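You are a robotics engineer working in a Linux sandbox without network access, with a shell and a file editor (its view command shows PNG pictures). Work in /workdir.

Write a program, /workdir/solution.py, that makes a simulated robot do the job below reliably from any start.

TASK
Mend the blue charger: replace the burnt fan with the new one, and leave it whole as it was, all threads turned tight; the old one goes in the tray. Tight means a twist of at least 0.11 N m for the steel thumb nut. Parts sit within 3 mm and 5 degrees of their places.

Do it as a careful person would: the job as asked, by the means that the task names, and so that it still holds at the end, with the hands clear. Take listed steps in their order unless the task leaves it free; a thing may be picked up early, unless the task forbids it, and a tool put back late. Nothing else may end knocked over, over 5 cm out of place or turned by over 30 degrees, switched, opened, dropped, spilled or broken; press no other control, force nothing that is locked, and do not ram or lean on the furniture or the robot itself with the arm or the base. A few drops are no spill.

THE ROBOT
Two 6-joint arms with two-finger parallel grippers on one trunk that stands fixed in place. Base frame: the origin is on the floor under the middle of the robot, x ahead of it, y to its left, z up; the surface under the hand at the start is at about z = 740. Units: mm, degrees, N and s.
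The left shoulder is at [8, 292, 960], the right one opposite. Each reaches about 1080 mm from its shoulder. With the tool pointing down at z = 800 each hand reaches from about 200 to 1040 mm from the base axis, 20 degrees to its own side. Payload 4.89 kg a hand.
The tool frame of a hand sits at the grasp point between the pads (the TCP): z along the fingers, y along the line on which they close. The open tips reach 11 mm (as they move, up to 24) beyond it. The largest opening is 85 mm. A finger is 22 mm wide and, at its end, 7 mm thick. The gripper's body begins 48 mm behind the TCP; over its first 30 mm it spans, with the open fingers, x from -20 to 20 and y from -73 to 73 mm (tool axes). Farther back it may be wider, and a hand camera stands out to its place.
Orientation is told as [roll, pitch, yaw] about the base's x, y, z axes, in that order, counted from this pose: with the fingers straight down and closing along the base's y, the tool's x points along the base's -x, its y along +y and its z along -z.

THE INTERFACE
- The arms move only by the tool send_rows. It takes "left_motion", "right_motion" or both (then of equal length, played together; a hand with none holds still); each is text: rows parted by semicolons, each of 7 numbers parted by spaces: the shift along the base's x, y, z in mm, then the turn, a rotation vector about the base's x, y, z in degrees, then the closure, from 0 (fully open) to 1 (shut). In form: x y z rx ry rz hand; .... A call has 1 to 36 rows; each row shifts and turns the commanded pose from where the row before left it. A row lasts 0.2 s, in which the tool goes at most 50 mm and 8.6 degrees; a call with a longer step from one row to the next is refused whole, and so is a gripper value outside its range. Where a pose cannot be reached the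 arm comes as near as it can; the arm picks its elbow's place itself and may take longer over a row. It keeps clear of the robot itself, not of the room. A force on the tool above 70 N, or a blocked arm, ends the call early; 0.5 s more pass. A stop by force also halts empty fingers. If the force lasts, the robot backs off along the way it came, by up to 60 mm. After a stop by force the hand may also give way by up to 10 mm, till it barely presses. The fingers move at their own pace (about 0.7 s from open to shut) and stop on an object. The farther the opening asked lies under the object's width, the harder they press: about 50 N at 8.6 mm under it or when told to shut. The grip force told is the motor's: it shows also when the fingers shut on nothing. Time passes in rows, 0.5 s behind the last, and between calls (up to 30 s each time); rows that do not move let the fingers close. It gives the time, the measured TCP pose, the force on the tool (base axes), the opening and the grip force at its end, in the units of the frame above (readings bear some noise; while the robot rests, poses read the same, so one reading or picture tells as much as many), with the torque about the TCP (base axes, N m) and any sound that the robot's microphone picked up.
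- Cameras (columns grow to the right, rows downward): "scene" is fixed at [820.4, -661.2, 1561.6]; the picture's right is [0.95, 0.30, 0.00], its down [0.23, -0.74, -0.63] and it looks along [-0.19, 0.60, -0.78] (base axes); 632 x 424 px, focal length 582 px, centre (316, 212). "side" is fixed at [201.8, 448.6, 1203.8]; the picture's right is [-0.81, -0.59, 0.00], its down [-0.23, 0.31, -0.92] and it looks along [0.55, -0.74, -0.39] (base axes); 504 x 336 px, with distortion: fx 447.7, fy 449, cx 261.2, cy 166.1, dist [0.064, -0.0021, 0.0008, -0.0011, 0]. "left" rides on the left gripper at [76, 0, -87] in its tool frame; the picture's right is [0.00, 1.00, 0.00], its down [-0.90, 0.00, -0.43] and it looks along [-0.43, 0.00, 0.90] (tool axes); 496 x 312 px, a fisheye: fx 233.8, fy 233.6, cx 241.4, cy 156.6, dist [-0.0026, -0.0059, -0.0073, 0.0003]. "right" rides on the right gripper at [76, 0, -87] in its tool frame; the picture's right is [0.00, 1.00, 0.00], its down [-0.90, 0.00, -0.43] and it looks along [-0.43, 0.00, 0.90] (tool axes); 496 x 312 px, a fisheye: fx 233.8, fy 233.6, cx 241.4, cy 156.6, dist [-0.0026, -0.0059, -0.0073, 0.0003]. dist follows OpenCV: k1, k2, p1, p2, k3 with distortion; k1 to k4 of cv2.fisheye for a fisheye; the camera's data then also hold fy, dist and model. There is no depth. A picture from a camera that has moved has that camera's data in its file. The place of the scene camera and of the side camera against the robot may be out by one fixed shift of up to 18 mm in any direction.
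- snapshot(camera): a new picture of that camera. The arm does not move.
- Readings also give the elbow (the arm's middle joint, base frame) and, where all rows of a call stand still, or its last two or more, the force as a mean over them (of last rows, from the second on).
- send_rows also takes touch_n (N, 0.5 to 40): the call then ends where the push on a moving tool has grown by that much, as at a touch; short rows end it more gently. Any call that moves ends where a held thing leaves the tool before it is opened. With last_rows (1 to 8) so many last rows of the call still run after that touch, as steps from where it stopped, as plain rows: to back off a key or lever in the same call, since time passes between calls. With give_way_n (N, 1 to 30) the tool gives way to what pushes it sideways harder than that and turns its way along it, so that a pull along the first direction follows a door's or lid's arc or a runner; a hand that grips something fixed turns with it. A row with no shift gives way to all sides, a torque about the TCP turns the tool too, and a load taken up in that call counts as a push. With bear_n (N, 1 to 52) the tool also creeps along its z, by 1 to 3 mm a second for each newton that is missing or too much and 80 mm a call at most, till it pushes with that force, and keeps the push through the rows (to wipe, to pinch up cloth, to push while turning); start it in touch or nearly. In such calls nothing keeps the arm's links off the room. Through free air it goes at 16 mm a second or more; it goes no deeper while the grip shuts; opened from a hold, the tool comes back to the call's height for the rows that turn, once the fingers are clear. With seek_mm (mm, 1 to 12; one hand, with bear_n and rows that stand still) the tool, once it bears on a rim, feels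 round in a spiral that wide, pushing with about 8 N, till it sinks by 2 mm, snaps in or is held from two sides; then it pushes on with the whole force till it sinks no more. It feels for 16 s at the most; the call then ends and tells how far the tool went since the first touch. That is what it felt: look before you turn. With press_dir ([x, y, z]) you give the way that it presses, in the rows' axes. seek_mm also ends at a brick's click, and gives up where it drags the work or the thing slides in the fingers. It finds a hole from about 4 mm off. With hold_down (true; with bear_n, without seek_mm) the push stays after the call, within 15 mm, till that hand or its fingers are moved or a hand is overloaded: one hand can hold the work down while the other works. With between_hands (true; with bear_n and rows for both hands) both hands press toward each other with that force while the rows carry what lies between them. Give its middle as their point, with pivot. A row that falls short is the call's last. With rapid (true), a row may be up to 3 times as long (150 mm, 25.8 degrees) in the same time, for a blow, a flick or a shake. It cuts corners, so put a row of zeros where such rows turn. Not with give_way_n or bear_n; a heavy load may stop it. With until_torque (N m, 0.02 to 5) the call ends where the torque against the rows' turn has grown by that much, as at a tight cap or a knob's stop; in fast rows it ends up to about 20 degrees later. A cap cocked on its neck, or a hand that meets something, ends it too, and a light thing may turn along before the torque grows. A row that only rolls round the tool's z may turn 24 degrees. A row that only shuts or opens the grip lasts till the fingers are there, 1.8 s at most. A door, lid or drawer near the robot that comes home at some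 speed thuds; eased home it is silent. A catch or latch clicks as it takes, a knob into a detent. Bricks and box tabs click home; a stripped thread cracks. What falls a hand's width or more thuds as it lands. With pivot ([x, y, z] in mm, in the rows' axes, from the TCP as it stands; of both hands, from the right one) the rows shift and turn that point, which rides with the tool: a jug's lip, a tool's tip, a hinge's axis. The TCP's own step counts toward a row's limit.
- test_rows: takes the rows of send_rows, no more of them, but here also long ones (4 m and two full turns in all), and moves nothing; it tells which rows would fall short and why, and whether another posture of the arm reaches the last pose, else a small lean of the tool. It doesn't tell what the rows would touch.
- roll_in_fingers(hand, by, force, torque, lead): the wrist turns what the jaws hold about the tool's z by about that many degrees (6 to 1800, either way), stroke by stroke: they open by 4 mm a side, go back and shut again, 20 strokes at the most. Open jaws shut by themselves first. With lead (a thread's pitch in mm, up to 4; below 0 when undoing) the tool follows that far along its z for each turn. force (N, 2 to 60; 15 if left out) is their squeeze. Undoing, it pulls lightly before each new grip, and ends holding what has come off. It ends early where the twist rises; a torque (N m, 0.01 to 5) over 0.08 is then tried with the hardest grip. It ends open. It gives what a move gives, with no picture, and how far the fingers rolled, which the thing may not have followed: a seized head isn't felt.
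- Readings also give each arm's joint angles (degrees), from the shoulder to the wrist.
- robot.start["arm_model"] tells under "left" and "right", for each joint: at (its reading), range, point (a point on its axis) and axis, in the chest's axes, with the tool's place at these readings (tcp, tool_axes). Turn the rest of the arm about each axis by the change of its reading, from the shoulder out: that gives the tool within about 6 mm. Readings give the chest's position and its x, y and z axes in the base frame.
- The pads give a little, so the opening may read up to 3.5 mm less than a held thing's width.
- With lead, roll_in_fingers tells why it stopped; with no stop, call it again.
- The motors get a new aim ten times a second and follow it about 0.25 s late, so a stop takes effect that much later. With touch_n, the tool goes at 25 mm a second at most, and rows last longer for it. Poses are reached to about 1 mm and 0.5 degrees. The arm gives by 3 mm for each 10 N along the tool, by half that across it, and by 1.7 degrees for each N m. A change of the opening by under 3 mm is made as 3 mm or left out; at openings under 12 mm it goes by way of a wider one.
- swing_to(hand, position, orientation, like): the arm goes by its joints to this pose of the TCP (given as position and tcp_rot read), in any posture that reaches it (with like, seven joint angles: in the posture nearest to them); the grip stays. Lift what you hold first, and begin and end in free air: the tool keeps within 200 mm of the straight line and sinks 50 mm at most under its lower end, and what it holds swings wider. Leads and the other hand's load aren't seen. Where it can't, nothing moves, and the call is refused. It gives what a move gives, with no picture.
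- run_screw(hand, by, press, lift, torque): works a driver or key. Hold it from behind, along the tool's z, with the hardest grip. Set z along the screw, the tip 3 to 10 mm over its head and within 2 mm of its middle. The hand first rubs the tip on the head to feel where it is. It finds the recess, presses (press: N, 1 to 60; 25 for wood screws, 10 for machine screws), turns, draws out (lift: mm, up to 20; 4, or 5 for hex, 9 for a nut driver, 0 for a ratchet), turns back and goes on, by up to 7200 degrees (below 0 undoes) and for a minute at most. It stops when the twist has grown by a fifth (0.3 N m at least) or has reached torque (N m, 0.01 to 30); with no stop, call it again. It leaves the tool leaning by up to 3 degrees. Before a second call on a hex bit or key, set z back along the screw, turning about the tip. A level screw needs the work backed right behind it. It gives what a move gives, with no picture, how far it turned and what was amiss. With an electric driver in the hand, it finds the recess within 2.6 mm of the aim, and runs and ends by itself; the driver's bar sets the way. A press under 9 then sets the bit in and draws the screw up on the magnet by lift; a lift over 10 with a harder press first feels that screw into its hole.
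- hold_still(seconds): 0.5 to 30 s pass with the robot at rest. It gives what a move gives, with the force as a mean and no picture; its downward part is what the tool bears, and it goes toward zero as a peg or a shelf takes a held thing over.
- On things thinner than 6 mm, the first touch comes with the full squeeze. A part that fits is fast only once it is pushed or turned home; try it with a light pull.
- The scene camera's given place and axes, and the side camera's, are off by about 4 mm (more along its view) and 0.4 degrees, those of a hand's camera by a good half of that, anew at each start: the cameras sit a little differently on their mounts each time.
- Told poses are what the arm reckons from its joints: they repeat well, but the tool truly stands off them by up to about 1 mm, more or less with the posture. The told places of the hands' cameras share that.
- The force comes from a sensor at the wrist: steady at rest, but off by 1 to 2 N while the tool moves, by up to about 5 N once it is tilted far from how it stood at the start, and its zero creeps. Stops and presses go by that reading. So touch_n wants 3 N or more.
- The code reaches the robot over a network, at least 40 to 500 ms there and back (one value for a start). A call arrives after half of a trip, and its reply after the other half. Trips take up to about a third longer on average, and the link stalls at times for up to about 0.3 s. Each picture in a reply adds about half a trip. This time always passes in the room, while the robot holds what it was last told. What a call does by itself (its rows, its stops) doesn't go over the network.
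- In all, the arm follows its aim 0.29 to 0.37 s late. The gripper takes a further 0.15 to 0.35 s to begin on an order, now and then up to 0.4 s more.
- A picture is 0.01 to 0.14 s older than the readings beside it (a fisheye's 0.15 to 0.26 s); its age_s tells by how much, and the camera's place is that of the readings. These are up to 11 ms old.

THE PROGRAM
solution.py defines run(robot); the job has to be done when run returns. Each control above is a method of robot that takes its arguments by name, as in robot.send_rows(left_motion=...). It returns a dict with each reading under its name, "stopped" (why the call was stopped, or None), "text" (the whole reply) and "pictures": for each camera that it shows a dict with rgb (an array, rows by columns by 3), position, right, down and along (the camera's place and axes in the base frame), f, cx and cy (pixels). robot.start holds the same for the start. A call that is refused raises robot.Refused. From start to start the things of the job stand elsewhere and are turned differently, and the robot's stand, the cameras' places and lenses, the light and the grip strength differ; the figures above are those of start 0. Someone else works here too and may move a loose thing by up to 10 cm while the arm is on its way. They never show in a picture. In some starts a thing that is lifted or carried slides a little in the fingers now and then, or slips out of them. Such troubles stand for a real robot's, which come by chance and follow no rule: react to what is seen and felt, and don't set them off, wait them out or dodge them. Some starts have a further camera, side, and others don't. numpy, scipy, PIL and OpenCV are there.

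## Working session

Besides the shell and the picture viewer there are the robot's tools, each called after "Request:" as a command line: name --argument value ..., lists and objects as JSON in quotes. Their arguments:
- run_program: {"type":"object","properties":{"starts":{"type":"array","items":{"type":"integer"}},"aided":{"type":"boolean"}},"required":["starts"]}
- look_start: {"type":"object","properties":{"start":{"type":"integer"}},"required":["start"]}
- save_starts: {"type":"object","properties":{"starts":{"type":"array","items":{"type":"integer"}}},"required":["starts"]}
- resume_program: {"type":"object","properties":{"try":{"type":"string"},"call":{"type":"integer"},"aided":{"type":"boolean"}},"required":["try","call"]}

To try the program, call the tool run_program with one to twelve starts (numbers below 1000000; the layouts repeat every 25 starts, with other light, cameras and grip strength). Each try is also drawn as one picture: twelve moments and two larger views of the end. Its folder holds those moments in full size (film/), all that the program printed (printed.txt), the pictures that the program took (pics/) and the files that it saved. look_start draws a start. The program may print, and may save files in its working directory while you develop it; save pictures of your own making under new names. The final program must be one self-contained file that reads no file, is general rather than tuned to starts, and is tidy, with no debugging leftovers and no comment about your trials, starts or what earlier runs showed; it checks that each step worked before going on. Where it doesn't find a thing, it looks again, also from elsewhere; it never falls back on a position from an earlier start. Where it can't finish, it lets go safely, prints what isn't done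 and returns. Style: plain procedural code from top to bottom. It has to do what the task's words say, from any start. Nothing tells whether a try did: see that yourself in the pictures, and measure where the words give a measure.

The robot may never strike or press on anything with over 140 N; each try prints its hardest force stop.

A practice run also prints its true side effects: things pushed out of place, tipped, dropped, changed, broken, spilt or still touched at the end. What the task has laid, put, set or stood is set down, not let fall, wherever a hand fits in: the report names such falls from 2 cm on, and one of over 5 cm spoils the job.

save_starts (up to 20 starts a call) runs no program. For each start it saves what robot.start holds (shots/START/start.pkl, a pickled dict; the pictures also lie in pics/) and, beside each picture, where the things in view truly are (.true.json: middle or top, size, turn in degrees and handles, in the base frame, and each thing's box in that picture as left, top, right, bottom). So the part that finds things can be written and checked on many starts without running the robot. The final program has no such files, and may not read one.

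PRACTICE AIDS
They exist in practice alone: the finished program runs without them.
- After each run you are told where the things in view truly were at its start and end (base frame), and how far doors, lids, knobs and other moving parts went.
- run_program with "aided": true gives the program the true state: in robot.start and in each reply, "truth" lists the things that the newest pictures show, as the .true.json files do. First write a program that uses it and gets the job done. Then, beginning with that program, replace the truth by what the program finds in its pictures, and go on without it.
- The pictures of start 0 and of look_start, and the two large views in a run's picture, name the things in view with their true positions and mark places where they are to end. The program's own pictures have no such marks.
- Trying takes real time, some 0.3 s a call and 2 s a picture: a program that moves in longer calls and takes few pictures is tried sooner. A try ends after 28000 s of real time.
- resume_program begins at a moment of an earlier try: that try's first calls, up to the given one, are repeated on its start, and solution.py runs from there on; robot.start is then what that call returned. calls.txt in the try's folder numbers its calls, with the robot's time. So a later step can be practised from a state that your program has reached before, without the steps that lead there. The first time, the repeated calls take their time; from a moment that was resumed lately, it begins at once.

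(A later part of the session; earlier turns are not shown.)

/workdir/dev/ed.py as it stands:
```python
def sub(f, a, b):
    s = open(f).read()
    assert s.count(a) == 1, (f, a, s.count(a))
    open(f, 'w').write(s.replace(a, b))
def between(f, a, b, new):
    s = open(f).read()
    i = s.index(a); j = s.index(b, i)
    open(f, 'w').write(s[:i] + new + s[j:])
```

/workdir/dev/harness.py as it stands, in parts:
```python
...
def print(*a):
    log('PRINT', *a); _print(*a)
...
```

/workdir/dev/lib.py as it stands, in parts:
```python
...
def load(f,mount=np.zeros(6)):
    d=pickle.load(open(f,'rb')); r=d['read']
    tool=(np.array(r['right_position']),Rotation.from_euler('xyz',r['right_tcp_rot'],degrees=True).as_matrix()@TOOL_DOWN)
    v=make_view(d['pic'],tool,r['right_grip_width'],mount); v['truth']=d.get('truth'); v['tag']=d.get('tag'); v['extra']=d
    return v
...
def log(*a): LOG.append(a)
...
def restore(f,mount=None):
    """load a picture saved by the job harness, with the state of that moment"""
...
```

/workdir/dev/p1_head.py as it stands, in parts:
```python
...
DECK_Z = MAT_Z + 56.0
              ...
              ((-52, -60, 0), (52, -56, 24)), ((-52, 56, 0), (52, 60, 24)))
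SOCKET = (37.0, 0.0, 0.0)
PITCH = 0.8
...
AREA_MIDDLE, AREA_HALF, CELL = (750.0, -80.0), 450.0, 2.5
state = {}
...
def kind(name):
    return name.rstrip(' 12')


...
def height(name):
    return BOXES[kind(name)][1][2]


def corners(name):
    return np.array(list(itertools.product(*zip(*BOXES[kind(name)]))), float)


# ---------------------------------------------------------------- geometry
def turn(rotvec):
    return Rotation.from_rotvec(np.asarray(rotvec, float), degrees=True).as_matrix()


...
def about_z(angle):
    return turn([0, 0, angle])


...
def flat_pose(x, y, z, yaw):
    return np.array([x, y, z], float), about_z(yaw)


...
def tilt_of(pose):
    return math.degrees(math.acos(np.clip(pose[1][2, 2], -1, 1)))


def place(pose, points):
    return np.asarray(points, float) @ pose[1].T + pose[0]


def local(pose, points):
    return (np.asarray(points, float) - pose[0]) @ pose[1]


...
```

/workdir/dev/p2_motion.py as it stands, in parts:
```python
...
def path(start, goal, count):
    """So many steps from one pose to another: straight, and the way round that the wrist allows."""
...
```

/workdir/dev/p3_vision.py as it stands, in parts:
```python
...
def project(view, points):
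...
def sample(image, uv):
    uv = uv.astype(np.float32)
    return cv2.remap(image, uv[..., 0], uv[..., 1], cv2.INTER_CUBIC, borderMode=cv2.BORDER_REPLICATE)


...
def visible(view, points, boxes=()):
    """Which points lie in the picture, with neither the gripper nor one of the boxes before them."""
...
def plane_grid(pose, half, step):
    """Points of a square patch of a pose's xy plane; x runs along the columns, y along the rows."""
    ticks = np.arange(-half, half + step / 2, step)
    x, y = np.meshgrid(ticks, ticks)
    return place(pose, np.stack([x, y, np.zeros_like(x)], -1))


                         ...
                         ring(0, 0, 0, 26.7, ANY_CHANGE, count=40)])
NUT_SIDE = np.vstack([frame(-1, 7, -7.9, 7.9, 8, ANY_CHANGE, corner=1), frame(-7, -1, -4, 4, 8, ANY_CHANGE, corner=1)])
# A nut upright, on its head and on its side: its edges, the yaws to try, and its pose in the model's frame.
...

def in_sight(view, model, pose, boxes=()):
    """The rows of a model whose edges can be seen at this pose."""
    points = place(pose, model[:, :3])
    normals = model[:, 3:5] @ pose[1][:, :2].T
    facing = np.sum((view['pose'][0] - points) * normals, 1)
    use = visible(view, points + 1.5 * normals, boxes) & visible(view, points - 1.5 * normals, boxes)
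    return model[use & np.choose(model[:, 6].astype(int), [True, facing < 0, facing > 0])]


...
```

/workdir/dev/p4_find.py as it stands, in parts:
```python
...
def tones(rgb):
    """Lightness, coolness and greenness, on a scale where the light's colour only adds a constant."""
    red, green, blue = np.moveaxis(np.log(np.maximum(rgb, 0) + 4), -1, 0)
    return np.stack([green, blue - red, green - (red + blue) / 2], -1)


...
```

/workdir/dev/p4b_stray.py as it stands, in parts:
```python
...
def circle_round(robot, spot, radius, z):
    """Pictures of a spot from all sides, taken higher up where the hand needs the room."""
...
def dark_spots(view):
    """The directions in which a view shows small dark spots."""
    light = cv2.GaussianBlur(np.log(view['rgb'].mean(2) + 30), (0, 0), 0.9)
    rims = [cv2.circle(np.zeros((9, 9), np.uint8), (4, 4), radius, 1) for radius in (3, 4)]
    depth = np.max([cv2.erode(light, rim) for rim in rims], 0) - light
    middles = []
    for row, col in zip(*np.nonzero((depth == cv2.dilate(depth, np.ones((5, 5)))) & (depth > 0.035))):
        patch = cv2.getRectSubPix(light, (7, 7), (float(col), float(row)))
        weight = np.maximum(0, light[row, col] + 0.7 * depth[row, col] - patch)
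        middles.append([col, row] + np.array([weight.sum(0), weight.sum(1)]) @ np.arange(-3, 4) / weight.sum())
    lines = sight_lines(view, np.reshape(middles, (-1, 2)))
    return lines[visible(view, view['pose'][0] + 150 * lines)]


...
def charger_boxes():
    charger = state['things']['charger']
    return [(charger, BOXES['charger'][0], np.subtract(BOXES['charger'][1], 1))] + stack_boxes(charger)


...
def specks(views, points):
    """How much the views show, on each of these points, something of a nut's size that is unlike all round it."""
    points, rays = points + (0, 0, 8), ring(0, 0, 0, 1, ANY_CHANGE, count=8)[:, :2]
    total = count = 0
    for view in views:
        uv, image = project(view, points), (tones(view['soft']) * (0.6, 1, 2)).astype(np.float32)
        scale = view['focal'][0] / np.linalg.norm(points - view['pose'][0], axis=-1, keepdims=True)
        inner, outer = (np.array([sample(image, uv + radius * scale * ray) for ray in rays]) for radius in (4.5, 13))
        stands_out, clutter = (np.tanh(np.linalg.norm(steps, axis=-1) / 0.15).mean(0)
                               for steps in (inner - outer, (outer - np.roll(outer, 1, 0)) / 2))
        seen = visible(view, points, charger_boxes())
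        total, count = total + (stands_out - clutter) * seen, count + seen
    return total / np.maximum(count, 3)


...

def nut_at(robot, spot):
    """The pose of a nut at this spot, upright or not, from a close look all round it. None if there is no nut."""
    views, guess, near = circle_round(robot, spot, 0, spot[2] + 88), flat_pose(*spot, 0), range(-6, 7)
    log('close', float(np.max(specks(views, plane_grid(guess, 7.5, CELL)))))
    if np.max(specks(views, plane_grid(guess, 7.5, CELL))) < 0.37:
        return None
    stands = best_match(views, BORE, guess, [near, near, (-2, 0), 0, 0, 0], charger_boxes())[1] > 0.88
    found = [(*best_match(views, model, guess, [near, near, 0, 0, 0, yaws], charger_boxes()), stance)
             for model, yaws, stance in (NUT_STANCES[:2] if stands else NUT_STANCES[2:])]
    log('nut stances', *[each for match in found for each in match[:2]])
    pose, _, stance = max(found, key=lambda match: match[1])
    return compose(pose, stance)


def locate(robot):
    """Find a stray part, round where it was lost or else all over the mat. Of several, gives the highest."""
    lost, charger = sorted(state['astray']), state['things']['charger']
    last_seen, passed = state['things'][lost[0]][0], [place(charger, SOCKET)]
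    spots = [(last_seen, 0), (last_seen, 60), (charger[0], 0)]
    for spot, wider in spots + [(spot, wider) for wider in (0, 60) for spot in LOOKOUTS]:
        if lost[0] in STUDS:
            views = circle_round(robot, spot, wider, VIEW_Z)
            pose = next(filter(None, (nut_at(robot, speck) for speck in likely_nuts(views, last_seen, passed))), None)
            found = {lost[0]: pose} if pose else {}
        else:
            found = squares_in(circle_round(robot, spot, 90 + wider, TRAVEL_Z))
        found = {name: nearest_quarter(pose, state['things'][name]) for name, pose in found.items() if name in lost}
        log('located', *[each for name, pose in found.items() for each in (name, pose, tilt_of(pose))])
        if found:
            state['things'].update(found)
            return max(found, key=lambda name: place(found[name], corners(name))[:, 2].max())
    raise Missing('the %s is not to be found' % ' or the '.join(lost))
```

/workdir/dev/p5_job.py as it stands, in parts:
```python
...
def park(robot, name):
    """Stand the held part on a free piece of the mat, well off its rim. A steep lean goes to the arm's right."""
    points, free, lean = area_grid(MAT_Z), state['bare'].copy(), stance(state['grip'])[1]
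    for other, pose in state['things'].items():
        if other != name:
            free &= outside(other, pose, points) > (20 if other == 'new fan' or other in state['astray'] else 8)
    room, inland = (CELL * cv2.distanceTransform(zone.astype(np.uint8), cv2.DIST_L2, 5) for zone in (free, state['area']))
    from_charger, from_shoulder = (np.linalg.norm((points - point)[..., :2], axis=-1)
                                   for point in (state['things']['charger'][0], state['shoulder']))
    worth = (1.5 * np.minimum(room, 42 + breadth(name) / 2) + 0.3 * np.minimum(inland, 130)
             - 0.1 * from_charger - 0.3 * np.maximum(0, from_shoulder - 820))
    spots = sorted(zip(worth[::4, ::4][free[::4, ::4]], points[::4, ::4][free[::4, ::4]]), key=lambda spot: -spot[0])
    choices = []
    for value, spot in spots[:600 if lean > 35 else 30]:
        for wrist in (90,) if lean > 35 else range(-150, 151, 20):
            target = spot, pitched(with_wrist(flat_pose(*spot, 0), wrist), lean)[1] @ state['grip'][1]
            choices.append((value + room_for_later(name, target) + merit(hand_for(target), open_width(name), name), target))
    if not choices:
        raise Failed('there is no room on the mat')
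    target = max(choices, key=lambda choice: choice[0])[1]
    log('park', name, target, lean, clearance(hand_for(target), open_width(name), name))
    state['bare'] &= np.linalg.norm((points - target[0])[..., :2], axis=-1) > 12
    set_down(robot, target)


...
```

```bash
cd /workdir/dev; cat p4_find.py; cat harness.py mk.sh ed.py
```

```text
# ---------------------------------------------------------------- colours
# How a thing looks from above: a patch of some colour on a ground of another, the patch's half sizes
# and its height in the thing's frame, and the yaws to try. The new fan is known by its hub.

LOOKS = {
    'charger': ('blue', 'mat', (88, 54), 0, range(0, 180, 5)),
    'tray': ('yellow', 'mat', (52, 60), 13, range(0, 180, 5)),
    'new fan': ('azure', 'black', (10, 10), 24, [0]),
    'old fan': ('brown', 'mat', (30, 30), 20, range(0, 90, 6)),
}


def tones(rgb):
    """Lightness, coolness and greenness, on a scale where the light's colour only adds a constant."""
    red, green, blue = np.moveaxis(np.log(np.maximum(rgb, 0) + 4), -1, 0)
    return np.stack([green, blue - red, green - (red + blue) / 2], -1)


def ramp(value, low, high):
    return np.clip((value - low) / (high - low), 0, 1)


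def colours(view, points):
    """How much each point of a grid looks like each colour, judged against the mat's."""
    light, cool, green = np.moveaxis(tones(sample(view['soft'], project(view, points))) - state['mat'], -1, 0)
    lit = ramp(light, -1.5, -1.1)
    tan = ramp(np.hypot(cool, 2 * green), 0.26, 0.16)
    return {'mat': tan * lit,
            'bare mat': tan * ramp(light, -0.9, -0.6),
            'blue': ramp(cool, 0.55, 0.8) * ramp(light, -2.0, -1.6),
            'yellow': ramp(cool, -0.4, -0.7) * ramp(green, 0.15, 0.3),
            'azure': ramp(cool, 0.85, 1.1) * ramp(green, -0.08, -0.02) * lit,
            'black': 1 - lit,
            'brown': ramp(light, -0.5, -0.9) * ramp(cool, 0.4, 0.2)}


def area_grid(z):
    return plane_grid(flat_pose(*AREA_MIDDLE, z, 0), AREA_HALF, CELL)


def learn_mat(views):
    """The mat's colour is the commonest one in the middle of the work area."""
    points = plane_grid(flat_pose(*AREA_MIDDLE, MAT_Z, 0), 170, 4)
    seen = np.vstack([tones(sample(view['soft'], project(view, points)))[visible(view, points)] for view in views])
    seen = seen[(seen[:, 0] > math.log(45)) & (seen[:, 1] > -1) & (seen[:, 1] < 0.3)]
    if len(seen) < 200:
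        raise Failed('the mat is not to be seen')
    tone = np.median(seen, 0)
    for width in (0.2, 0.12, 0.08):
        tone = np.median(seen[np.abs(seen[:, 1] - tone[1]) < width], 0)
    state['mat'] = tone


def before_board(points):
    """How far points lie before the foot of the board."""
    return state['foot'][0] + state['foot'][1] * points[..., 1] - points[..., 0]


def map_mat(views):
    """Note where the mat is bare, where things can stand on it, and the foot of the board behind it."""
    points = area_grid(MAT_Z)
    like = np.max([colours(view, points)['bare mat'] * visible(view, points) for view in views], 0)
    patches = cv2.morphologyEx((like > 0.8).astype(np.uint8), cv2.MORPH_OPEN, np.ones((7, 7), np.uint8))
    _, labels, sizes, middles = cv2.connectedComponentsWithStats(patches, connectivity=4)
    off_middle = np.linalg.norm(middles * CELL - AREA_HALF, axis=1)
    bare = (patches > 0) & ((sizes[:, cv2.CC_STAT_AREA] > 1500) & (off_middle < 250))[labels]
    if not bare.any():
        raise Failed('the mat is not to be seen')
    rows = bare.any(1)
    x, y = np.where(bare, points[..., 0], 0).max(1)[rows], points[rows, 0, 1]
    state['foot'] = least_squares(lambda line: line[0] + line[1] * y - x, [np.median(x), 0], loss='cauchy', f_scale=6).x
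    whole = cv2.fillConvexPoly(np.zeros_like(patches), cv2.convexHull(cv2.findNonZero(bare.astype(np.uint8))), 1)
    state.update(bare=bare, area=(cv2.dilate(whole, np.ones((25, 25), np.uint8)) > 0) & (before_board(points) > 0))


def loose_parts():
    """The parts that are known to stand on the mat or in the tray, with their poses."""
    return {name: pose for name, pose in state['things'].items() if name not in ('charger', 'tray', *state['astray'])}


def search(view, name):
    """The place in a view that looks most like this thing standing on the mat: its pose and a score."""
    colour, ground, half, top, yaws = LOOKS[name]
    z = MAT_Z - BOXES[name][0][2]
    points = area_grid(z + top)
    found, seen = colours(view, points), visible(view, points)
    like, like_ground = ((found[key] * seen).astype(np.float32) for key in (colour, ground))
    for other, pose in loose_parts().items():
        if name == 'old fan' != other:
            like *= outside(other, pose, points) > 5
    best = None, 0.0
    for yaw in yaws:
        patch = plane_grid(flat_pose(0, 0, 0, -yaw), CELL * math.ceil(np.linalg.norm(np.add(half, 16)) / CELL), CELL)
        beyond = (np.abs(patch[..., :2]) - half).max(-1)
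        inside = ramp(beyond, CELL / 2, -CELL / 2)
        around = ramp(beyond, 16, 16 - CELL) - inside
        inside, around = inside / inside.sum(), around / around.sum()
        stands_out, on_ground = (cv2.filter2D(image, -1, zone, borderType=cv2.BORDER_CONSTANT)
                                 for image, zone in ((like, inside - around), (like_ground, around)))
        scores = stands_out * (0.3 + 0.7 * on_ground) * state['area']
        cell = np.unravel_index(scores.argmax(), scores.shape)
        if scores[cell] > best[1]:
            best = flat_pose(*points[cell][:2], z, yaw), float(scores[cell])
    return best


# ---------------------------------------------------------------- room for the hand

def stack_boxes(charger):
    """Boxes round what sits on the studs."""
    boxes = [(charger, (-31, -31, 0), (31, 31, SEAT_Z[name] + height(name) - DECK_Z - 1)) for name in state['stack'][-1:]]
    return boxes + [(charger, np.r_[STUDS[nut], 43] - (8, 8, 0), np.r_[STUDS[nut], 56] + (8, 8, 0)) for nut in state['nuts']]


def clearance(hand, opening, spared=None):
    """The least distance from the fingers, the hand, its camera and the wrist to the board and the things."""
    side, tip = opening / 2, tip_reach(opening)
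    outline = [(11, side, -tip), (11, side + 8, -tip), (12, side + 12, 5), (15, side + 27, 30), (20, 73, 48), (20, 35, 48)]
    outline = [(a * x, b * y, z) for x, y, z in outline for a in (-1, 0, 1) for b in (-1, 1)]
    outline += [(x, y, 62) for x in (-55, -80, -105) for y in (-28, 0, 28)]
    points = place(hand, outline + [(0, 0, z) for z in (110, 175, HAND_LENGTH)])
    inward = (state['shoulder'] - points[-1]) * (1, 1, 0)
    points = np.vstack([points, points[-1] + 100 * inward / np.linalg.norm(inward)])
    radii = np.r_[np.zeros(len(outline)), 48, 55, 70, 70]
    gaps = [(points[:, 2] - MAT_Z + BOARD_SLOPE * before_board(points)) / math.hypot(1, BOARD_SLOPE)]
    boxes = [(pose, *box) for name, pose in state['things'].items() if name != spared
             for box in (TRAY_WALLS if name == 'tray' else [BOXES[kind(name)]])]
    if 'charger' in state['things'] and spared != 'charger':
        charger = state['things']['charger']
        boxes += stack_boxes(charger) + [(charger, np.r_[stud, 0] - 5, np.r_[stud, 48] + 5) for stud in STUDS.values()]
    for pose, low, high in boxes:
        inside = local(pose, points)
        beyond = np.maximum(low - inside, inside - high)
        gaps.append(np.linalg.norm(np.maximum(beyond, 0), axis=1) + np.minimum(beyond.max(1), 0))
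    return float(np.min(gaps - radii))


def merit(hand, opening, spared=None):
    """How well a pose suits the hand: room round it, easy reach, little turning, the wrist off its limits."""
    reached = within_reach(hand)
    wrist, room = wrist_angle(reached), clearance(reached, opening, spared)
    return (min(room, 25) + 12 * min(room, 0) - 0.3 * max(0, stretch(hand) - ARM_LENGTH)
            - 0.02 * abs(wrist - state['wrist']) - 100 * (abs(wrist) > WRIST_LIMIT + 5))


# ---------------------------------------------------------------- finding things

LOOKOUTS = ((635, -120), (835, -120), (700, -280), (700, 60), (850, -280), (850, 60), (560, -200), (560, 0))
SHIFTS = np.arange(-9, 9.1, 1.5)


def measure(view, name, guess):
    """The pose of a thing that stands near the guessed one, or None if it does not show there."""
    model = LOOSE_MODELS[kind(name)]
    boxes = stack_boxes(guess) if name == 'charger' else []
    twists = 0 if kind(name) == 'nut' else range(-45, 45, 3) if 'fan' in name else np.arange(-6, 6.1, 1.5)
    ranges = [SHIFTS, SHIFTS, 0, 0, 0, twists]
    pose, score = best_match([view], model, guess, ranges, boxes)
    if name == 'tray':
        pose, score = max((pose, score), best_match([view], model, turned(guess, 90), ranges), key=lambda match: match[1])
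    if name == 'charger' and len(in_sight(view, LABEL, pose, boxes)) > 30:
        if best_match([view], LABEL, pose, [SHIFTS[4:-4], SHIFTS[4:-4], 0, 0, 0, 0], boxes)[1] < 0.55:
            pose, score = best_match([view], model, turned(guess, 180), ranges, boxes)
    pose, share = fit_edges(view, model, pose, [2, 2, 0, 0, 0, 0 if kind(name) == 'nut' else 2], boxes)
    log('measure', name, pose, score, share)
    return pose if score > 0.68 and share > 0.3 else None


def viewpoint(name, yaw=None):
    """A pose of the hand that puts its camera over a thing."""
    pose = state['things'][name]

    def facing(angle):
        middle, beyond = pose[0], CAMERA_OFFSET - 25
        if name == 'charger':
            middle, beyond = place(pose, [-25 - 15 * math.cos(math.radians(angle - yaw_of(pose))), 0, 0]), CAMERA_OFFSET
        return flat_pose(*(middle + about_z(angle) @ [beyond, 0, 0])[:2], VIEW_Z, angle)

    if yaw is not None:
        return facing(yaw)
    return max((facing(yaw_of(pose) + angle) for angle in range(0, 360, 90)), key=lambda hand: merit(hand, FULLY_OPEN))


def confirm(robot, name, yaw):
    """Look at a thing from above, and follow it up if it stands elsewhere. Gives the last view, or None."""
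    for _ in range(4):
        guess = state['things'][name]
        travel(robot, viewpoint(name, yaw))
        view = look(robot)
        pose = measure(view, name, guess)
        if pose is None:
            pose, score = search(view, name)
            log('search', name, pose, score)
            if score < 0.15:
                return None
        elif apart(pose, guess) < 12 and abs(wrap(yaw_of(pose) - yaw_of(guess))) < 20:
            state['things'][name] = pose
            return view
        state['things'][name] = pose
    return None


def find(robot, name, yaw=None):
    """Find a thing: where it was last seen, else from one lookout after another. Gives a close view of it."""
    known = dict(state['things'])
    view = name in known and confirm(robot, name, yaw)
    for spot in LOOKOUTS:
        if view:
            break
        travel(robot, flat_pose(*spot, LOOKOUT_Z, 0))
        pose, score = search(look(robot), name)
        log('lookout', name, pose, score)
        if score > 0.2:
            state['things'][name] = pose
            view = confirm(robot, name, yaw)
    if not view:
        state['things'] = known
        raise Missing('the %s is not to be found' % name)
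    return view


def find_fan(robot, name):
    """Find a loose fan, and turn its pose so that x points to the plug that stands out on one side."""
    view = find(robot, name)
    for angle in (180, 90, 180, None):
        sides = [turned(state['things'][name], quarter) for quarter in (0, 90, 180, 270)]
        contrast = []
        for side in sides:
            plug, left, right = (tones(sample(view['soft'], project(view, plane_grid(
                compose(side, flat_pose(36.5, y, 8, 0)), 1.5, 1)))).mean((0, 1)) * (0.5, 1, 2) for y in (0, 13, -13))
            contrast.append(min(np.linalg.norm(plug - left), np.linalg.norm(plug - right)))
        log('plug', np.array(contrast))
        second, first = np.sort(contrast)[-2:]
        if first > max(0.15, 2.5 * second):
            state['things'][name] = sides[np.argmax(contrast)]
            return
        if angle:
            view = find(robot, name, yaw_of(state['hand']) + angle)
    raise Failed('the plug of the %s is not to be seen' % name)


def fit_stack(view, top):
    """The charger's pose by its label and by this topmost part of its stack, and how well that part shows."""
    charger = state['things']['charger']
    nuts = stack_boxes(charger)[len(state['stack'][-1:]):]
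    charger, _ = fit_edges(view, np.vstack([LABEL, STACK_MODELS[top]]), charger, [1.5, 1.5, 0, 0, 0, 1], nuts)
    _, score = best_match([view], STACK_MODELS[top], charger, [[-0.5, 0, 0.5], [-0.5, 0, 0.5], 0, 0, 0, 0], nuts)
    log('stack', top, charger, score)
    return charger, score


def find_studs(robot, yaw):
    """Find the charger as finely as its studs need it, with the hand at this yaw. Gives the view."""
    view = find(robot, 'charger', yaw)
    charger, score = fit_stack(view, state['stack'][-1] if state['stack'] else None)
    if score < 0.5:
        raise Failed('the top of the charger does not look as it should')
    state['things']['charger'] = charger
    return view


def survey(robot):
    """Get to know the mat, and roughly where the charger, the tray and the new fan stand."""
    views = []
    for spot in LOOKOUTS[:2]:
        travel(robot, flat_pose(*spot, LOOKOUT_Z, 0))
        views.append(look(robot))
    learn_mat(views)
    map_mat(views)
    for name in ('charger', 'tray', 'new fan'):
        pose, score = max((search(view, name) for view in views), key=lambda found: found[1])
        log('survey', name, pose, score)
        if score > 0.3:
            state['things'][name] = pose
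        else:
            find(robot, name)


def fit_mount(views, charger):
    """The camera's mounting error and the charger's pose that best explain several views of it.

    The guard may sit a little off, and the arm may stand a little off its told pose in each view."""
    model = np.vstack([LABEL, STACK_MODELS['guard']])
    matches = []
    for view in views:
        pose, _ = fit_edges(view, LOOSE_MODELS['charger'], charger, [5, 5, 0, 0, 0, 3], stack_boxes(charger), (8, 5, 3))
        pose, _ = fit_edges(view, model, pose, [2, 2, 3, 0.3, 0.3, 1], stack_boxes(pose))
        matches.append(match_edges(view, model, pose, 2, stack_boxes(pose)))
    spread = np.r_[2.5, 2.5, 4, 0.25, 0.25, 0.25, 50, 50, 50, 0.3, 0.3, 0.4, [0.3, 0.3, 0.3, 0.03, 0.03, 0.08] * len(views)]

    def shifted(pose, by):
        return nudged(pose, np.r_[by[:2], 0, 0, 0, by[2]])

    def pixels_off(x):
        case = shifted(charger, x[6:9])
        guard = shifted(case, x[9:12])
        parts = []
        for view, match, off in zip(views, matches, x[12:].reshape(-1, 6)):
            camera = mounted(view['picture'], x[:6])
            miss = np.where(match[0][:, 2] > 20, misses(camera, nudged(guard, off), match), misses(camera, nudged(case, off), match))
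            parts.append(miss * np.clip(match[3] / 8, 0, 1))
        return np.concatenate(parts)

    x = least_squares(lambda x: np.r_[np.arcsinh(pixels_off(x) / 0.5), x / spread], np.zeros(len(spread)), max_nfev=12).x
    log('fit', np.abs(x[12:].reshape(-1, 6)).max(0), math.sqrt(np.mean(pixels_off(x) ** 2)))
    agreed = math.sqrt(np.mean(pixels_off(x) ** 2)) < 0.8 and np.abs(x / spread).max() < 6
    return x[:6], shifted(charger, x[6:9]), agreed


def calibrate(robot):
    """Find how the camera sits on the hand, from pictures of the charger taken with the wrist turned."""
    for _ in range(3):
        find(robot, 'charger')
        charger, views = state['things']['charger'], []
        side = math.copysign(120, state['wrist'])
        for wrist, high in ((side, False), (side, True), (0, True), (0, False), (-side, False), (-side, True)):
            over = with_wrist(flat_pose(*charger[0][:2], 955 if high else 900, 0), wrist)
            go(robot, compose(over, flat_pose(0, 55 if high else -35, 0, 0)))
            views.append(look(robot))
        for _ in range(2):
            mount, charger, agreed = fit_mount(views, charger)
            views = [make_view(view['picture'], view['tool'], view['width'], mount) for view in views]
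        log('mount', mount, charger, agreed)
        if agreed:
            state['mount'], state['things']['charger'] = mount, charger
            return
    raise Failed('the pictures of the charger do not agree')


# ---- development harness
import pickle, sys
_n = [0]
_look = look
def look(robot):
    view = _look(robot)
    _n[0] += 1
    pickle.dump(dict(pic=view['picture'], read={k: v for k, v in state['reply'].items() if k not in ('pictures', 'truth', 'arm_model')}, truth=state['reply'].get('truth'),
                     state={k: v for k, v in state.items() if k not in ('reply', 'bare', 'area')}, maps={k: np.packbits(state[k]) for k in ('bare', 'area') if k in state}),
                open('%03d_%s.pkl' % (_n[0], sys._getframe(1).f_code.co_name), 'wb'))
    return view
def fmt(x):
    if isinstance(x, tuple) and len(x) == 2 and hasattr(x[0], 'shape'): return '(%.1f %.1f %.1f | %.1f)' % (*x[0], yaw_of(x))
    if isinstance(x, float): return '%.2f' % x
    return str(x)
_calls = [0]
_note = note
def note(reply):
    _calls[0] += 1
    if reply.get('sound') or (reply.get('stopped') and 'changed' not in reply['stopped'] and 'torque grew' not in reply['stopped']):
        state['reply'] = reply
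        log('!!', reply.get('sound'), (reply.get('stopped') or '')[:200], reply['right_position'], reply['right_force'], reply['right_grip_width'])
    return _note(reply)
def log(*a):
    with open('log.txt', 'a') as f:
        f.write('%4.0fs c%d p%d %s\n' % (state['reply']['clock'], _calls[0] - 1 + _n[0], _n[0], ' '.join(fmt(x) for x in a)))
_print = print
def print(*a):
    log('PRINT', *a); _print(*a)
np.set_printoptions(precision=2, suppress=True, linewidth=200)
#!/bin/bash
# usage: mk.sh experiment.py
cd /workdir/dev; cat p1_head.py p2_motion.py p3_vision.py p4_find.py p4b_stray.py p5_job.py harness.py "$@" > ../solution.py; python3 -m py_compile ../solution.py
def sub(f, a, b):
    s = open(f).read()
    assert s.count(a) == 1, (f, a, s.count(a))
    open(f, 'w').write(s.replace(a, b))
def between(f, a, b, new):
    s = open(f).read()
    i = s.index(a); j = s.index(b, i)
    open(f, 'w').write(s[:i] + new + s[j:])
```

```bash
cd /workdir/dev; cp p4b_stray.py bak/p4b_stray_0215.py; cp p5_job.py bak/p5_job_0215.py; cp p3_vision.py bak/p3_vision_0215.py; cp p1_head.py bak/p1_head_0215.py; cat t63.py; python3 t64.py 0.08 -v | grep -v z742 | cut -c1-170; cat lib.py
```

```text
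from lib import *
import re,sys,pickle
# cache of all close looks at a nut: views, spot, truth
def collect():
    out=[]
    for d in sorted(glob.glob('/workdir/runs/0[34]*_start*')):
        run,s=int(d.split('/')[-1][:3]),int(d.split('start')[-1])
        if run<39 or not os.path.exists(d+'/log.txt'): continue
        spot=None
        for l in open(d+'/log.txt'):
            if 'nut stances' in l:
                n=int(l.split()[2][1:]); m=re.findall(r'\(([-\d.]+) ([-\d.]+) ([-\d.]+) \| ([-\d.]+)\) ([\d.]+)',l)
                fs=[pic(run,s,k) for k in range(n-7,n+1)]
                if not all('circle' in f for f in fs): continue
                vs=[restore(f) for f in fs]
                hands=np.array([v['tool'][0] for v in vs]); spot=np.r_[np.median(hands[:,:2],0),float(m[0][2])]
                keep=np.linalg.norm(hands[:,:2]-spot[:2],axis=1)<3
                t=[x for v in vs for x in (v['truth'] or []) if 'thumb nut' in x['name'] and math.dist(x['centre'][:2],spot[:2])<15]
                out.append(dict(key='%d:%d'%(s,n),run=run,s=s,files=[f for f,k in zip(fs,keep) if k],spot=spot,old=[tuple(map(float,x)) for x in m],truth=t[-1] if t else None))
    return out
if __name__=='__main__':
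    cs=collect(); pickle.dump(cs,open('/tmp/nutcases.pkl','wb')); print(len(cs),sum(c['truth'] is not None for c in cs))
    ims=[]
    for key in ['517:48','522:76','521:93','503:62','521:59','514:63']:
        c=[c for c in cs if c['key']==key][0]
        vs=[restore(f) for f in c['files']]
        g=plane_grid(flat_pose(*c['spot'][:2],c['spot'][2]+8,0),18,0.25)
        o=[sample(v['rgb'],project(v,g)) for v in vs]
        row=[np.clip(x[...,::-1]*1.3,0,255) for x in o[::2]]
        t=[tones(sample(v['soft'],project(v,g))) for v in vs]; t=[x-np.median(x,(0,1)) for x in t]
        row+=[np.dstack([np.clip(128+x[...,1]*330,0,255)]*3) for x in t[::2]]
        m=np.mean(t,0)
        row+=[np.dstack([np.clip(128+m[...,k]*w,0,255)]*3) for k,w in enumerate((200,330,1000))]
        ims+=[np.ascontiguousarray(r.astype(np.uint8)) for r in row]
    sheet(ims,11)
416:86 8 z798 (0, 0) 0.86 a0.78 b1.00 margin 0.13 [0.86 0.72 0.73 0.73] (0, 93.0, array([0.4, 0.5]))  1.0s
pos err [0.78 1.36 1.99] margins [0.01 0.02 0.03]
import pickle,glob,os
_d=os.path.dirname(os.path.abspath(__file__))
for f in ['p1_head.py','p2_motion.py','p3_vision.py','p4_find.py','p4b_stray.py','p5_job.py']:
    if os.path.exists(_d+'/'+f): exec(compile(open(_d+'/'+f).read(),f,'exec'))
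np.set_printoptions(precision=2,suppress=True,linewidth=200)
def load(f,mount=np.zeros(6)):
    d=pickle.load(open(f,'rb')); r=d['read']
    tool=(np.array(r['right_position']),Rotation.from_euler('xyz',r['right_tcp_rot'],degrees=True).as_matrix()@TOOL_DOWN)
    v=make_view(d['pic'],tool,r['right_grip_width'],mount); v['truth']=d.get('truth'); v['tag']=d.get('tag'); v['extra']=d
    return v
def draw(view,items,sc=3,box=None):
    im=cv2.resize((255*(view['rgb'][...,::-1]/255)**0.75).astype(np.uint8),None,fx=sc,fy=sc,interpolation=cv2.INTER_CUBIC)
    for model,pose,boxes in items:
        m=match_edges(view,model,pose,2,boxes)
        if not len(m[0]): continue
        e=misses(view,pose,m); uv=project(view,place(pose,m[0][:,:3]))
        for u,x,s in zip(uv,e,m[3]):
            cv2.circle(im,tuple(int(round(t)) for t in (u+0.5)*sc-0.5),1,(0,255,0) if abs(x)<0.8 and s>2 else (0,0,255),-1)
    if box: im=im[box[1]*sc:box[3]*sc,box[0]*sc:box[2]*sc]
    return np.ascontiguousarray(im)
def sheet(ims,cols,out='/workdir/v/a.png'):
    ims=list(ims)
    while len(ims)%cols: ims.append(ims[0]*0)
    cv2.imwrite(out,np.vstack([np.hstack(ims[k:k+cols]) for k in range(0,len(ims),cols)]))
LOG=[]
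def fmt(x):
    if isinstance(x,tuple) and len(x)==2 and hasattr(x[0],'shape'): return '(%.1f %.1f %.1f | %.1f)'%(*x[0],yaw_of(x))
    if isinstance(x,float): return '%.2f'%x
    return str(x)
def log(*a): LOG.append(a)
def last(): return ' '.join(fmt(x) for x in LOG[-1])
state.update(astray=set(),done=[],tried=[],held=None,things={},stack=['old fan','filter','guard'],nuts=['nut 1','nut 2'],shoulder=np.array([60.,-420,960]))
def restore(f,mount=None):
    """load a picture saved by the job harness, with the state of that moment"""
    d=pickle.load(open(f,'rb')); state.update(d['state']); state['reply']=d['read']
    for k,m in d['maps'].items(): state[k]=np.unpackbits(m)[:361*361].reshape(361,361).astype(bool)
    v=load(f,state['mount'] if mount is None else mount)
    if state['held']:
        low, high = BOXES[kind(state['held'])]
        v['boxes'].append((compose(state['hand'], state['grip']), np.subtract(low, (4, 1, 5)), np.add(high, (4, 1, 1))))
    return v
def pic(run,start,n): return glob.glob('/workdir/runs/%03d_start%d/%03d_*.pkl'%(run,start,n))[0]
```

```bash
cd /workdir/dev; cat > /tmp/e.py <<'EOF'
from ed import *
between('p3_vision.py', "NUT_SIDE = ", "\n\ndef in_sight", "")
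sub('p1_head.py', '''def corners(name):
    return np.array''', '''def corners(name):
    if kind(name) == 'nut':
        return np.vstack([rim(radius, z) for radius, *levels in NUT_SHAPE for z in levels])
    return np.array''')
sub('p1_head.py', '''def corners(name):
''', '''def rim(radius, z):
    angles = np.radians(range(0, 360, 15))
    return np.column_stack([radius * np.cos(angles), radius * np.sin(angles), np.full(len(angles), z)])


def corners(name):
''')
sub('p1_head.py', "SOCKET = ", "NUT_SHAPE = ((4.0, 0, 6), (7.9, 6, 14))  # Shank and head: radius, from height, to height.\nSOCKET = ")
between('p4b_stray.py', "def nut_at(", "def locate(", '''def resting_nut(spot, tilt, yaw):
    """The pose of a nut that rests with its middle over a spot."""
    axes = about_z(yaw) @ turn([0, tilt, 0])
    return spot - np.r_[7 * axes[:2, 2], (corners('nut') @ axes[2]).min()], axes


def silhouette(view, pose, middle, cylinders):
    """What these cylinders of a nut hide, from a view, of a level patch round a point, in cells of half a mm."""
    image, eye = np.zeros((57, 57), np.uint8), view['pose'][0] - middle
    for radius, *levels in cylinders:
        rays = place(pose, np.vstack([rim(radius, z) for z in levels])) - view['pose'][0]
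        cells = 28 + 2 * (eye - rays * eye[2] / rays[:, 2:])[:, :2]
        cv2.fillConvexPoly(image, cv2.convexHull(np.int32(16 * cells)), 255, shift=4)
    return cv2.GaussianBlur(image / np.float32(255), (0, 0), 1.5)


def fit_nut(views, spot):
    """The pose of a nut near this spot that best explains the grey patch and the dark bore in the views, and how well.

    A nut stands upright or on its head, leans on the rims of its shank and head, or lies on its side."""
    middle = spot + (0, 0, 8)
    grid = plane_grid(flat_pose(*middle, 0), 21, 0.5)
    views = [view for view in views if visible(view, grid[24:61:6, 24:61:6], charger_boxes()).mean() > 0.8]
    patches = [np.float32(tones(sample(view['soft'], project(view, grid))) - state['mat']) for view in views]
    best = None, 0.0
    for tilt, yaw in [(0, 0), (180, 0), *itertools.product((56, 90), range(0, 360, 6))]:
        pose, scores = resting_nut(spot, tilt, yaw), np.zeros((29, 29))
        for view, patch in zip(views, patches):
            end = height('nut') * (local(pose, view['pose'][0])[2] > 7)
            body, bore, face = (silhouette(view, pose, middle, shape) for shape in (NUT_SHAPE, [(2.25, end)], [(4.5, end)]))
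            grey = np.clip(np.minimum(patch[..., 1], 1 - patch[..., 1]), 0, 1)
            darker = cv2.matchTemplate(patch[..., 0].copy(), face * bore.sum() / face.sum() - bore, cv2.TM_CCORR)
            scores += (cv2.matchTemplate(grey, body, cv2.TM_CCOEFF_NORMED) + 0.08 * np.tanh(darker / 13)) / len(views)
        if scores.max() > best[1]:
            row, col = np.unravel_index(scores.argmax(), scores.shape)
            best = resting_nut(spot + (col / 2 - 7, row / 2 - 7, 0), tilt, yaw), float(scores.max())
    return best


def nut_at(robot, spot):
    """The pose of a nut at this spot, upright or not, from a close look all round it. None if there is no nut."""
    views = circle_round(robot, spot, 0, spot[2] + 88)
    log('close', float(np.max(specks(views, plane_grid(flat_pose(*spot, 0), 7.5, CELL)))))
    if np.max(specks(views, plane_grid(flat_pose(*spot, 0), 7.5, CELL))) < 0.37:
        return None
    pose, score = fit_nut(views, spot)
    log('nut fit', pose, pose and tilt_of(pose), score)
    return pose if score > 0.6 or spot[2] > DECK_Z else None


''')
sub('p4b_stray.py', "uv, image = project(view, points), (tones", "uv, image = project(view, points), (tones")
sub('p4b_stray.py', "rims = [cv2.circle(np.zeros((9, 9), np.uint8), (4, 4), radius, 1) for radius in (3, 4)]\n    depth = np.max([cv2.erode(light, rim) for rim in rims], 0) - light",
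 "circles = [cv2.circle(np.zeros((9, 9), np.uint8), (4, 4), radius, 1) for radius in (3, 4)]\n    depth = np.max([cv2.erode(light, circle) for circle in circles], 0) - light")
EOF
python3 - <<'EOF'
import sys; sys.path.insert(0,'/workdir/dev')
exec(open('/tmp/e.py').read())
EOF
sed -n '/^SQUARE_FACE/,/^def in_sight/p' p3_vision.py
cat > t65.py <<'EOF'
from lib import *
import pickle,time
cs=pickle.load(open('/tmp/nutcases.pkl','rb')); errs=[]; sc=[]; T=[]
for c in cs:
    vs=[restore(f) for f in c['files']]
    t0=time.time(); pose,s=fit_nut(vs,c['spot']); T.append(time.time()-t0); tr=c['truth']; sc.append(s)
    if tr:
        mid=place(pose,[0,0,7]); e=math.dist(mid[:2],tr['centre'][:2]); errs.append((e,mid[2]-tr['centre'][2]))
        if abs(tilt_of(pose)-tr['tilt'])>12 or e>2: print(c['key'],tilt_of(pose),tr['tilt'],e,s)
print(np.sort(sc)[:12], np.percentile(errs,[0,50,90,100],axis=0), np.mean(T))
EOF
python3 t65.py
```

```text
SQUARE_FACE = np.vstack([corner_holes(0), frame(-30, 30, -30, 30, 0, ANY_CHANGE, corner=5)[::2],
                         ring(0, 0, 0, 26.7, ANY_CHANGE, count=40)])


def in_sight(view, model, pose, boxes=()):
[0.38 0.45 0.83 0.86 0.87 0.88 0.88 0.89 0.9  0.9  0.9  0.9 ] [[ 0.11 -0.1 ]
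 [ 0.78  0.  ]
 [ 1.27  0.9 ]
 [ 1.99  0.9 ]] 1.30406092107296
```

```bash
cd /workdir/runs/045_start523; grep -n "Mishap\|fetch\|park\|down\|located\|!!" log.txt | cut -c1-260 | head -50; cat printed.txt | tail -20
```

```text
15: 125s c63 p12 park nut 1 (790.0 -130.0 742.0 | 161.9) 0.00 26.61
18: 139s c69 p14 down nut 1 True (790.2 -130.2 742.5 | 161.8) 742.50
25: 245s c116 p16 park nut 2 (590.0 -30.0 742.0 | 154.7) 0.00 25.82
28: 258s c122 p18 down nut 2 True (590.2 -30.1 744.1 | 154.9) 744.06
34: 277s c135 p20 park cover (850.0 -60.0 742.0 | -74.3) 0.00 37.27
39: 291s c141 p22 down cover True (849.1 -59.5 742.9 | -74.2) 742.76
48: 327s c163 p27 down old fan True (710.5 44.9 746.7 | -90.2) 746.66
86: 445s c247 p44 PRINT Mishap: the nut 1 did not find its stud.
88: 448s c249 p44 park nut 1 (760.0 -70.0 742.0 | 166.8) 0.00 28.08
89: 463s c253 p44 down nut 1 True (760.1 -70.0 729.8 | 167.1) 729.75
97: 517s c296 p61 located nut 1 (760.0 -71.0 742.0 | 180.0) 0.00
128: 685s c391 p69 PRINT Mishap: the nut 2 did not find its stud.
130: 688s c393 p69 park nut 2 (800.0 -190.0 742.0 | 157.4) 0.00 29.40
131: 702s c397 p69 down nut 2 True (799.9 -189.6 729.6 | 157.1) 729.61
139: 755s c440 p86 located nut 2 (810.2 -208.5 750.0 | 163.1) 90.00
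140: 755s c440 p86 fetch nut 2 (826.4 -205.0 767.7 | 12.0) 10.00 (-13.3 0.0 -20.3 | -180.0) (90, 10.0) -30.35 25.26
142: 780s c454 p86 park nut 2 (580.0 -290.0 742.0 | 93.3) 10.00 25.88
143: 788s c457 p86 !! None stopped in row 6 (right hand): the held thing left the tool; the commanded pose is now the measured one [569.0, -303.1, 911.8] [-1.2, -1.3, 0.7] 0.00
144: 788s c457 p86 PRINT Mishap: the nut 2 slipped out of the fingers.
154: 858s c520 p111 located
158: 900s c558 p127 located
162: 940s c596 p143 located
166: 981s c634 p159 located
170:1025s c672 p175 located
174:1067s c710 p191 located
176:1087s c729 p199 located
182:1154s c786 p223 located
184:1174s c805 p231 located
186:1198s c824 p239 located
188:1220s c843 p247 located
190:1241s c862 p255 located
192:1262s c881 p263 located
194:1286s c900 p271 located
196:1311s c919 p279 located
198:1335s c938 p287 located
200:1358s c957 p295 located
202:1384s c976 p303 located
204:1406s c995 p311 located
Mishap: the nut 1 did not find its stud.
Mishap: the nut 2 did not find its stud.
Mishap: the nut 2 slipped out of the fingers.
Stopped: the nut 2 is not to be found. Not done: screw the second nut tight.
```

```bash
cd /workdir/dev; python3 - <<'EOF'
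from ed import *
sub('p5_job.py', '''    from_charger, from_shoulder = (np.linalg.norm((points - point)[..., :2], axis=-1)
                                   for point in (state['things']['charger'][0], state['shoulder']))''',
'''    from_hand, from_shoulder = (np.linalg.norm((points - point)[..., :2], axis=-1) for point in (state['hand'][0], state['shoulder']))''')
sub('p5_job.py', "- 0.1 * from_charger -", "- 0.1 * from_hand -")
EOF
cat t61.py; cat e13.py; cat mkres.py; cat b_mend.py; cat chaos.py; cat sumrun.sh
```

```text
from lib import *
import time
# after each lying-nut fetch that cannot stand it up: where would park put it, and what is the best next grip?
for run,s,n in [(43,501,63),(43,501,80),(43,501,97),(43,501,114),(43,503,62)]:
    vs=[restore(pic(run,s,k)) for k in range(n-7,n+1)]
    import re
    l=[l for l in open('/workdir/runs/%03d_start%d/log.txt'%(run,s)) if ' p%d nut stances'%n in l][0]
    m=re.search(r'\(([-\d.]+) ([-\d.]+) ([-\d.]+) \| ([-\d.]+)\)',l)
    name=min(state['astray'])
    state['things'][name]=compose(flat_pose(*map(float,m.groups())),NUT_STANCES[2][2])
    def best():
        return max(any_grips(name),key=lambda w:w[2]+merit(w[0],open_width(name),name))
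    hand,grip,val=best(); print(s,n,'first',fmt(hand),stance(grip))
    state['wrist']=wrist_angle(hand); hold(name,grip)
    got=[]
    set_down=lambda robot,target: got.append(target)
    import lib; lib.set_down=set_down
    t=time.time(); park(None,name); t=time.time()-t
    state['held']=None; state['things'][name]=raised(got[0],8)
    hand,grip,val=best(); print('   ',got[0][0],got[0][1][:,2],'next',fmt(hand),stance(grip),'%.0f'%wrist_angle(hand),'%.0f'%clearance(hand,28,name),'%.1fs'%t)

import random
def nut_truth(robot, cams=('right', 'scene')):
    for cam in cams:
        t = robot.snapshot(camera=cam).get('truth') or []
        _calls[0] += 1
        for x in (t['things'] if isinstance(t, dict) else t):
            if 'thumb nut' in x['name'] and math.dist(x['centre'][:2], seat('nut 2')[0][:2]) > 3:
                return x['centre'], x['tilt']
_release = release
def release(robot):
    if not state.get('watch'): return _release(robot)
    look(robot)
    log('T touch', nut_truth(robot), state['hand'], state['reply']['right_force'])
    _release(robot)
    look(robot)
    log('T open', nut_truth(robot))
_any = any_grips
def mend(robot):
    global GAP_THEN, any_grips
    rng = random.Random(int(1000 * abs(state['mount'][0])))
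    unscrew(robot, 'nut 1')
    park(robot, 'nut 1')
    state['astray'].add('nut 1')
    pose = state['things']['nut 1']
    for cycle in range(22):
        try:
            upright = tilt_of(pose) < 4
            GAP_THEN = rng.choice([-1, 0.7])
            any_grips = (lambda name: (w for w in _any(name) if stance(w[1])[0] == 90)) if upright else _any
            state['things']['nut 1'] = pose
            state['tried'] = []
            fetch(robot, 'nut 1')
            state['watch'] = stance(state['grip'])[0] == 0
            if state['watch']:
                look(robot)
                log('T held', GAP_THEN, nut_truth(robot), compose(state['hand'], state['grip']), tilt_of(compose(state['hand'], state['grip'])))
            state['bare'] = bare0.copy() if cycle else state['bare']
            if not cycle: bare0 = state['bare'].copy()
            park(robot, 'nut 1')
        except Failed as e:
            log('T failed', e); recover(robot, 'nut 1')
            if state['held']: park(robot, 'nut 1')
        t = nut_truth(robot)
        log('T end', state.get('watch'), t)
        if t is None or t[0][2] < 700: return
        if t[1] < 3:
            pose = flat_pose(*t[0][:2], MAT_Z, 0)
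        else:
            pose = nut_at(robot, on_ground(np.array([t[0]], float))[0] + [rng.uniform(-1, 1), rng.uniform(-1, 1), 0])
            if pose is None: return
            log('T seen', place(pose, [0, 0, 7]), pose[1][:, 2])
import sys,pickle,base64,glob,subprocess,zlib
# usage: mkres.py body.py run:start:picture ...  -> solution.py that restores the state of the picture resumed at and runs body(robot, key)
ds={}
for a in sys.argv[2:]:
    r,s,n=map(int,a.split(':'))
    d=pickle.load(open(glob.glob('/workdir/runs/%03d_start%d/%03d_*.pkl'%(r,s,n))[0],'rb'))
    ds[a]=dict(state=d['state'],read=d['read'],maps=d['maps'],at=list(d['pic']['position']))
    calls=[l.split()[0] for l in open('/workdir/runs/%03d_start%d/calls.txt'%(r,s)) if 'snapshot' in l]
    total=len(glob.glob('/workdir/runs/%03d_start%d/[0-9][0-9][0-9]_*.pkl'%(r,s)))
    print(a,'-> try %03d_start%d call'%(r,s),calls[len(calls)-total+n-1])
blob=base64.b64encode(zlib.compress(pickle.dumps(ds))).decode()
open('/tmp/exp.py','w').write('''
import base64, zlib
def run(robot):
    ds = pickle.loads(zlib.decompress(base64.b64decode(%r)))
    key = min(ds, key=lambda k: np.linalg.norm(np.subtract(ds[k]['at'], robot.start['pictures']['right']['position'])))
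    d = ds[key]
    state.clear(); state.update(d['state']); state['reply'] = d['read']
    for k, m in d['maps'].items(): state[k] = np.unpackbits(m)[:361*361].reshape(361, 361).astype(bool)
    body(robot, key)
'''%blob+open(sys.argv[1]).read())
subprocess.run(['./mk.sh','/tmp/exp.py'])
def body(robot, key):
    for k, v in dict(astray=set(), done=[], tried=[]).items(): state.setdefault(k, v)
    try:
        mend(robot)
        print('Done')
    except (Failed, Missing, robot.Refused) as trouble:
        print('Stopped', trouble)
    let_go(robot)

# ---- fault injection
import random
_chaos = dict(rows=None, rng=None, done={}, kinds=None)
TRUE_NAMES = {'nut': 'thumb nut', 'old fan': 'burnt fan', 'new fan': 'new fan', 'guard': 'guard', 'filter': 'filter', 'cover': 'guard'}
def truths(robot, name):
    out = {}
    for cam in ('scene', 'right'):
        t = robot.snapshot(camera=cam).get('truth') or []
        _calls[0] += 1
        for x in (t['things'] if isinstance(t, dict) else t):
            if TRUE_NAMES[kind(name)] in x['name'] or (name == 'cover' and 'filter' in x['name']):
                out[tuple(x['centre'])] = (x['centre'], x['yaw'], x['tilt'])
    return list(out.values())
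_hold = hold
def hold(name, grip):
    _hold(name, grip)
    c = _chaos
    if c['rng'] is None:
        c['rng'] = random.Random(int(1000 * abs(state['mount'][0])) + SEED)
        c['kinds'] = c['rng'].choice(KINDS)
        log('CHAOS kinds', c['kinds'])
    c['rows'] = None
    if kind(name) in c['kinds'] and not state['astray'] and c['done'].get(name, 0) < LIMIT and c['rng'].random() < CHANCE:
        c['rows'] = c['rng'].randint(2, 14)
_send = send
def send(robot, steps, **options):
    c = _chaos
    if state['held'] and c['rows'] is not None and not options and len(steps) > 1:
        if len(steps) < c['rows']:
            c['rows'] -= len(steps)
        else:
            k, name = max(1, c['rows'] - 2), state['held']
            c['rows'] = None
            c['done'][name] = c['done'].get(name, 0) + 1
            steps = list(np.diff(np.round(np.cumsum(steps, 0), 1), axis=0, prepend=0))[:k + 3]
            text = '; '.join(' '.join('%.1f' % v for v in step) + ' %.3f' % (1 if i < k else 1 - (breadth(name) + 3) / FULLY_OPEN) for i, step in enumerate(steps + [np.zeros(6)] * 2))
            note(robot.send_rows(right_motion=text))
            state['aim'] = state['hand']
            state['held'] = None
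            _send(robot, [np.zeros(6)])
            robot.hold_still(seconds=2); _calls[0] += 1
            log('CHAOS drop', name, state['hand'], truths(robot, name))
            state['held'] = name
            raise Failed('the %s slipped out of the fingers' % name)
    return _send(robot, steps, **options)
_circle = circle_round
_rounds = [0]
def circle_round(robot, *a):
    _rounds[0] += 1
    if _rounds[0] > ROUNDS: raise Missing('gave up')
    return _circle(robot, *a)
_locate = locate
def locate(robot):
    _rounds[0] = 0
    try:
        name = _locate(robot)
        log('CHAOS found', name, state['things'][name], tilt_of(state['things'][name]), 'truth', truths(robot, name))
        return name
    except (Missing, Failed):
        name = sorted(state['astray'])[0]
        travel(robot, flat_pose(600, -200, LOOKOUT_Z, 0))
        ts = truths(robot, name)
        log('CHAOS lost', name, ts)
        ts = [t for t in ts if all(math.dist(t[0][:2], p[0][:2]) > 4 for k, p in list(state['things'].items()) + [(n, seat(n)) for n in state['nuts']] if kind(k) == 'nut' and k != name)]
        for t in ts[:1]:
            if t[0][2] > 700:
                for r, z in ((0, VIEW_Z), (0, t[0][2] + 81)) if kind(name) == 'nut' else ((90, TRAVEL_Z),):
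                    _circle(robot, t[0], r, z)
                    log('CHAOS data', name, r, z, t)
        raise Missing('lost')
#!/bin/bash
# usage: sumrun.sh 034 : mishaps, seeks, sounds and slides of a run
for d in /workdir/runs/$1_start*; do echo "== $(basename $d) $(tail -1 $d/log.txt | cut -c1-60)"; grep -E 'Mishap|Stopped|!!|located|fetch|firm False|tighten False|lookout| search ' $d/log.txt | cut -c1-${2:-130};
grep -E ' grip (old fan|new fan|cover|guard|filter|nut)' $d/log.txt | sed -E 's/.*grip ([a-z 12]+) \(([^ ]+) [^ ]+ ([^ ]+) .*\) ([^ ]+) .*/\1 \2 \3 \4/' | awk '{z=$(NF-1); n=($1=="nut")?25.5:(($2=="fan")?22:19); if (-z>n+2.2 || $NF>1) printf "slid[%s] ", $0} END {print ""}' | grep slid; done
```

```bash
cd /workdir/dev; ./mk.sh
```

```text
(no output)
```

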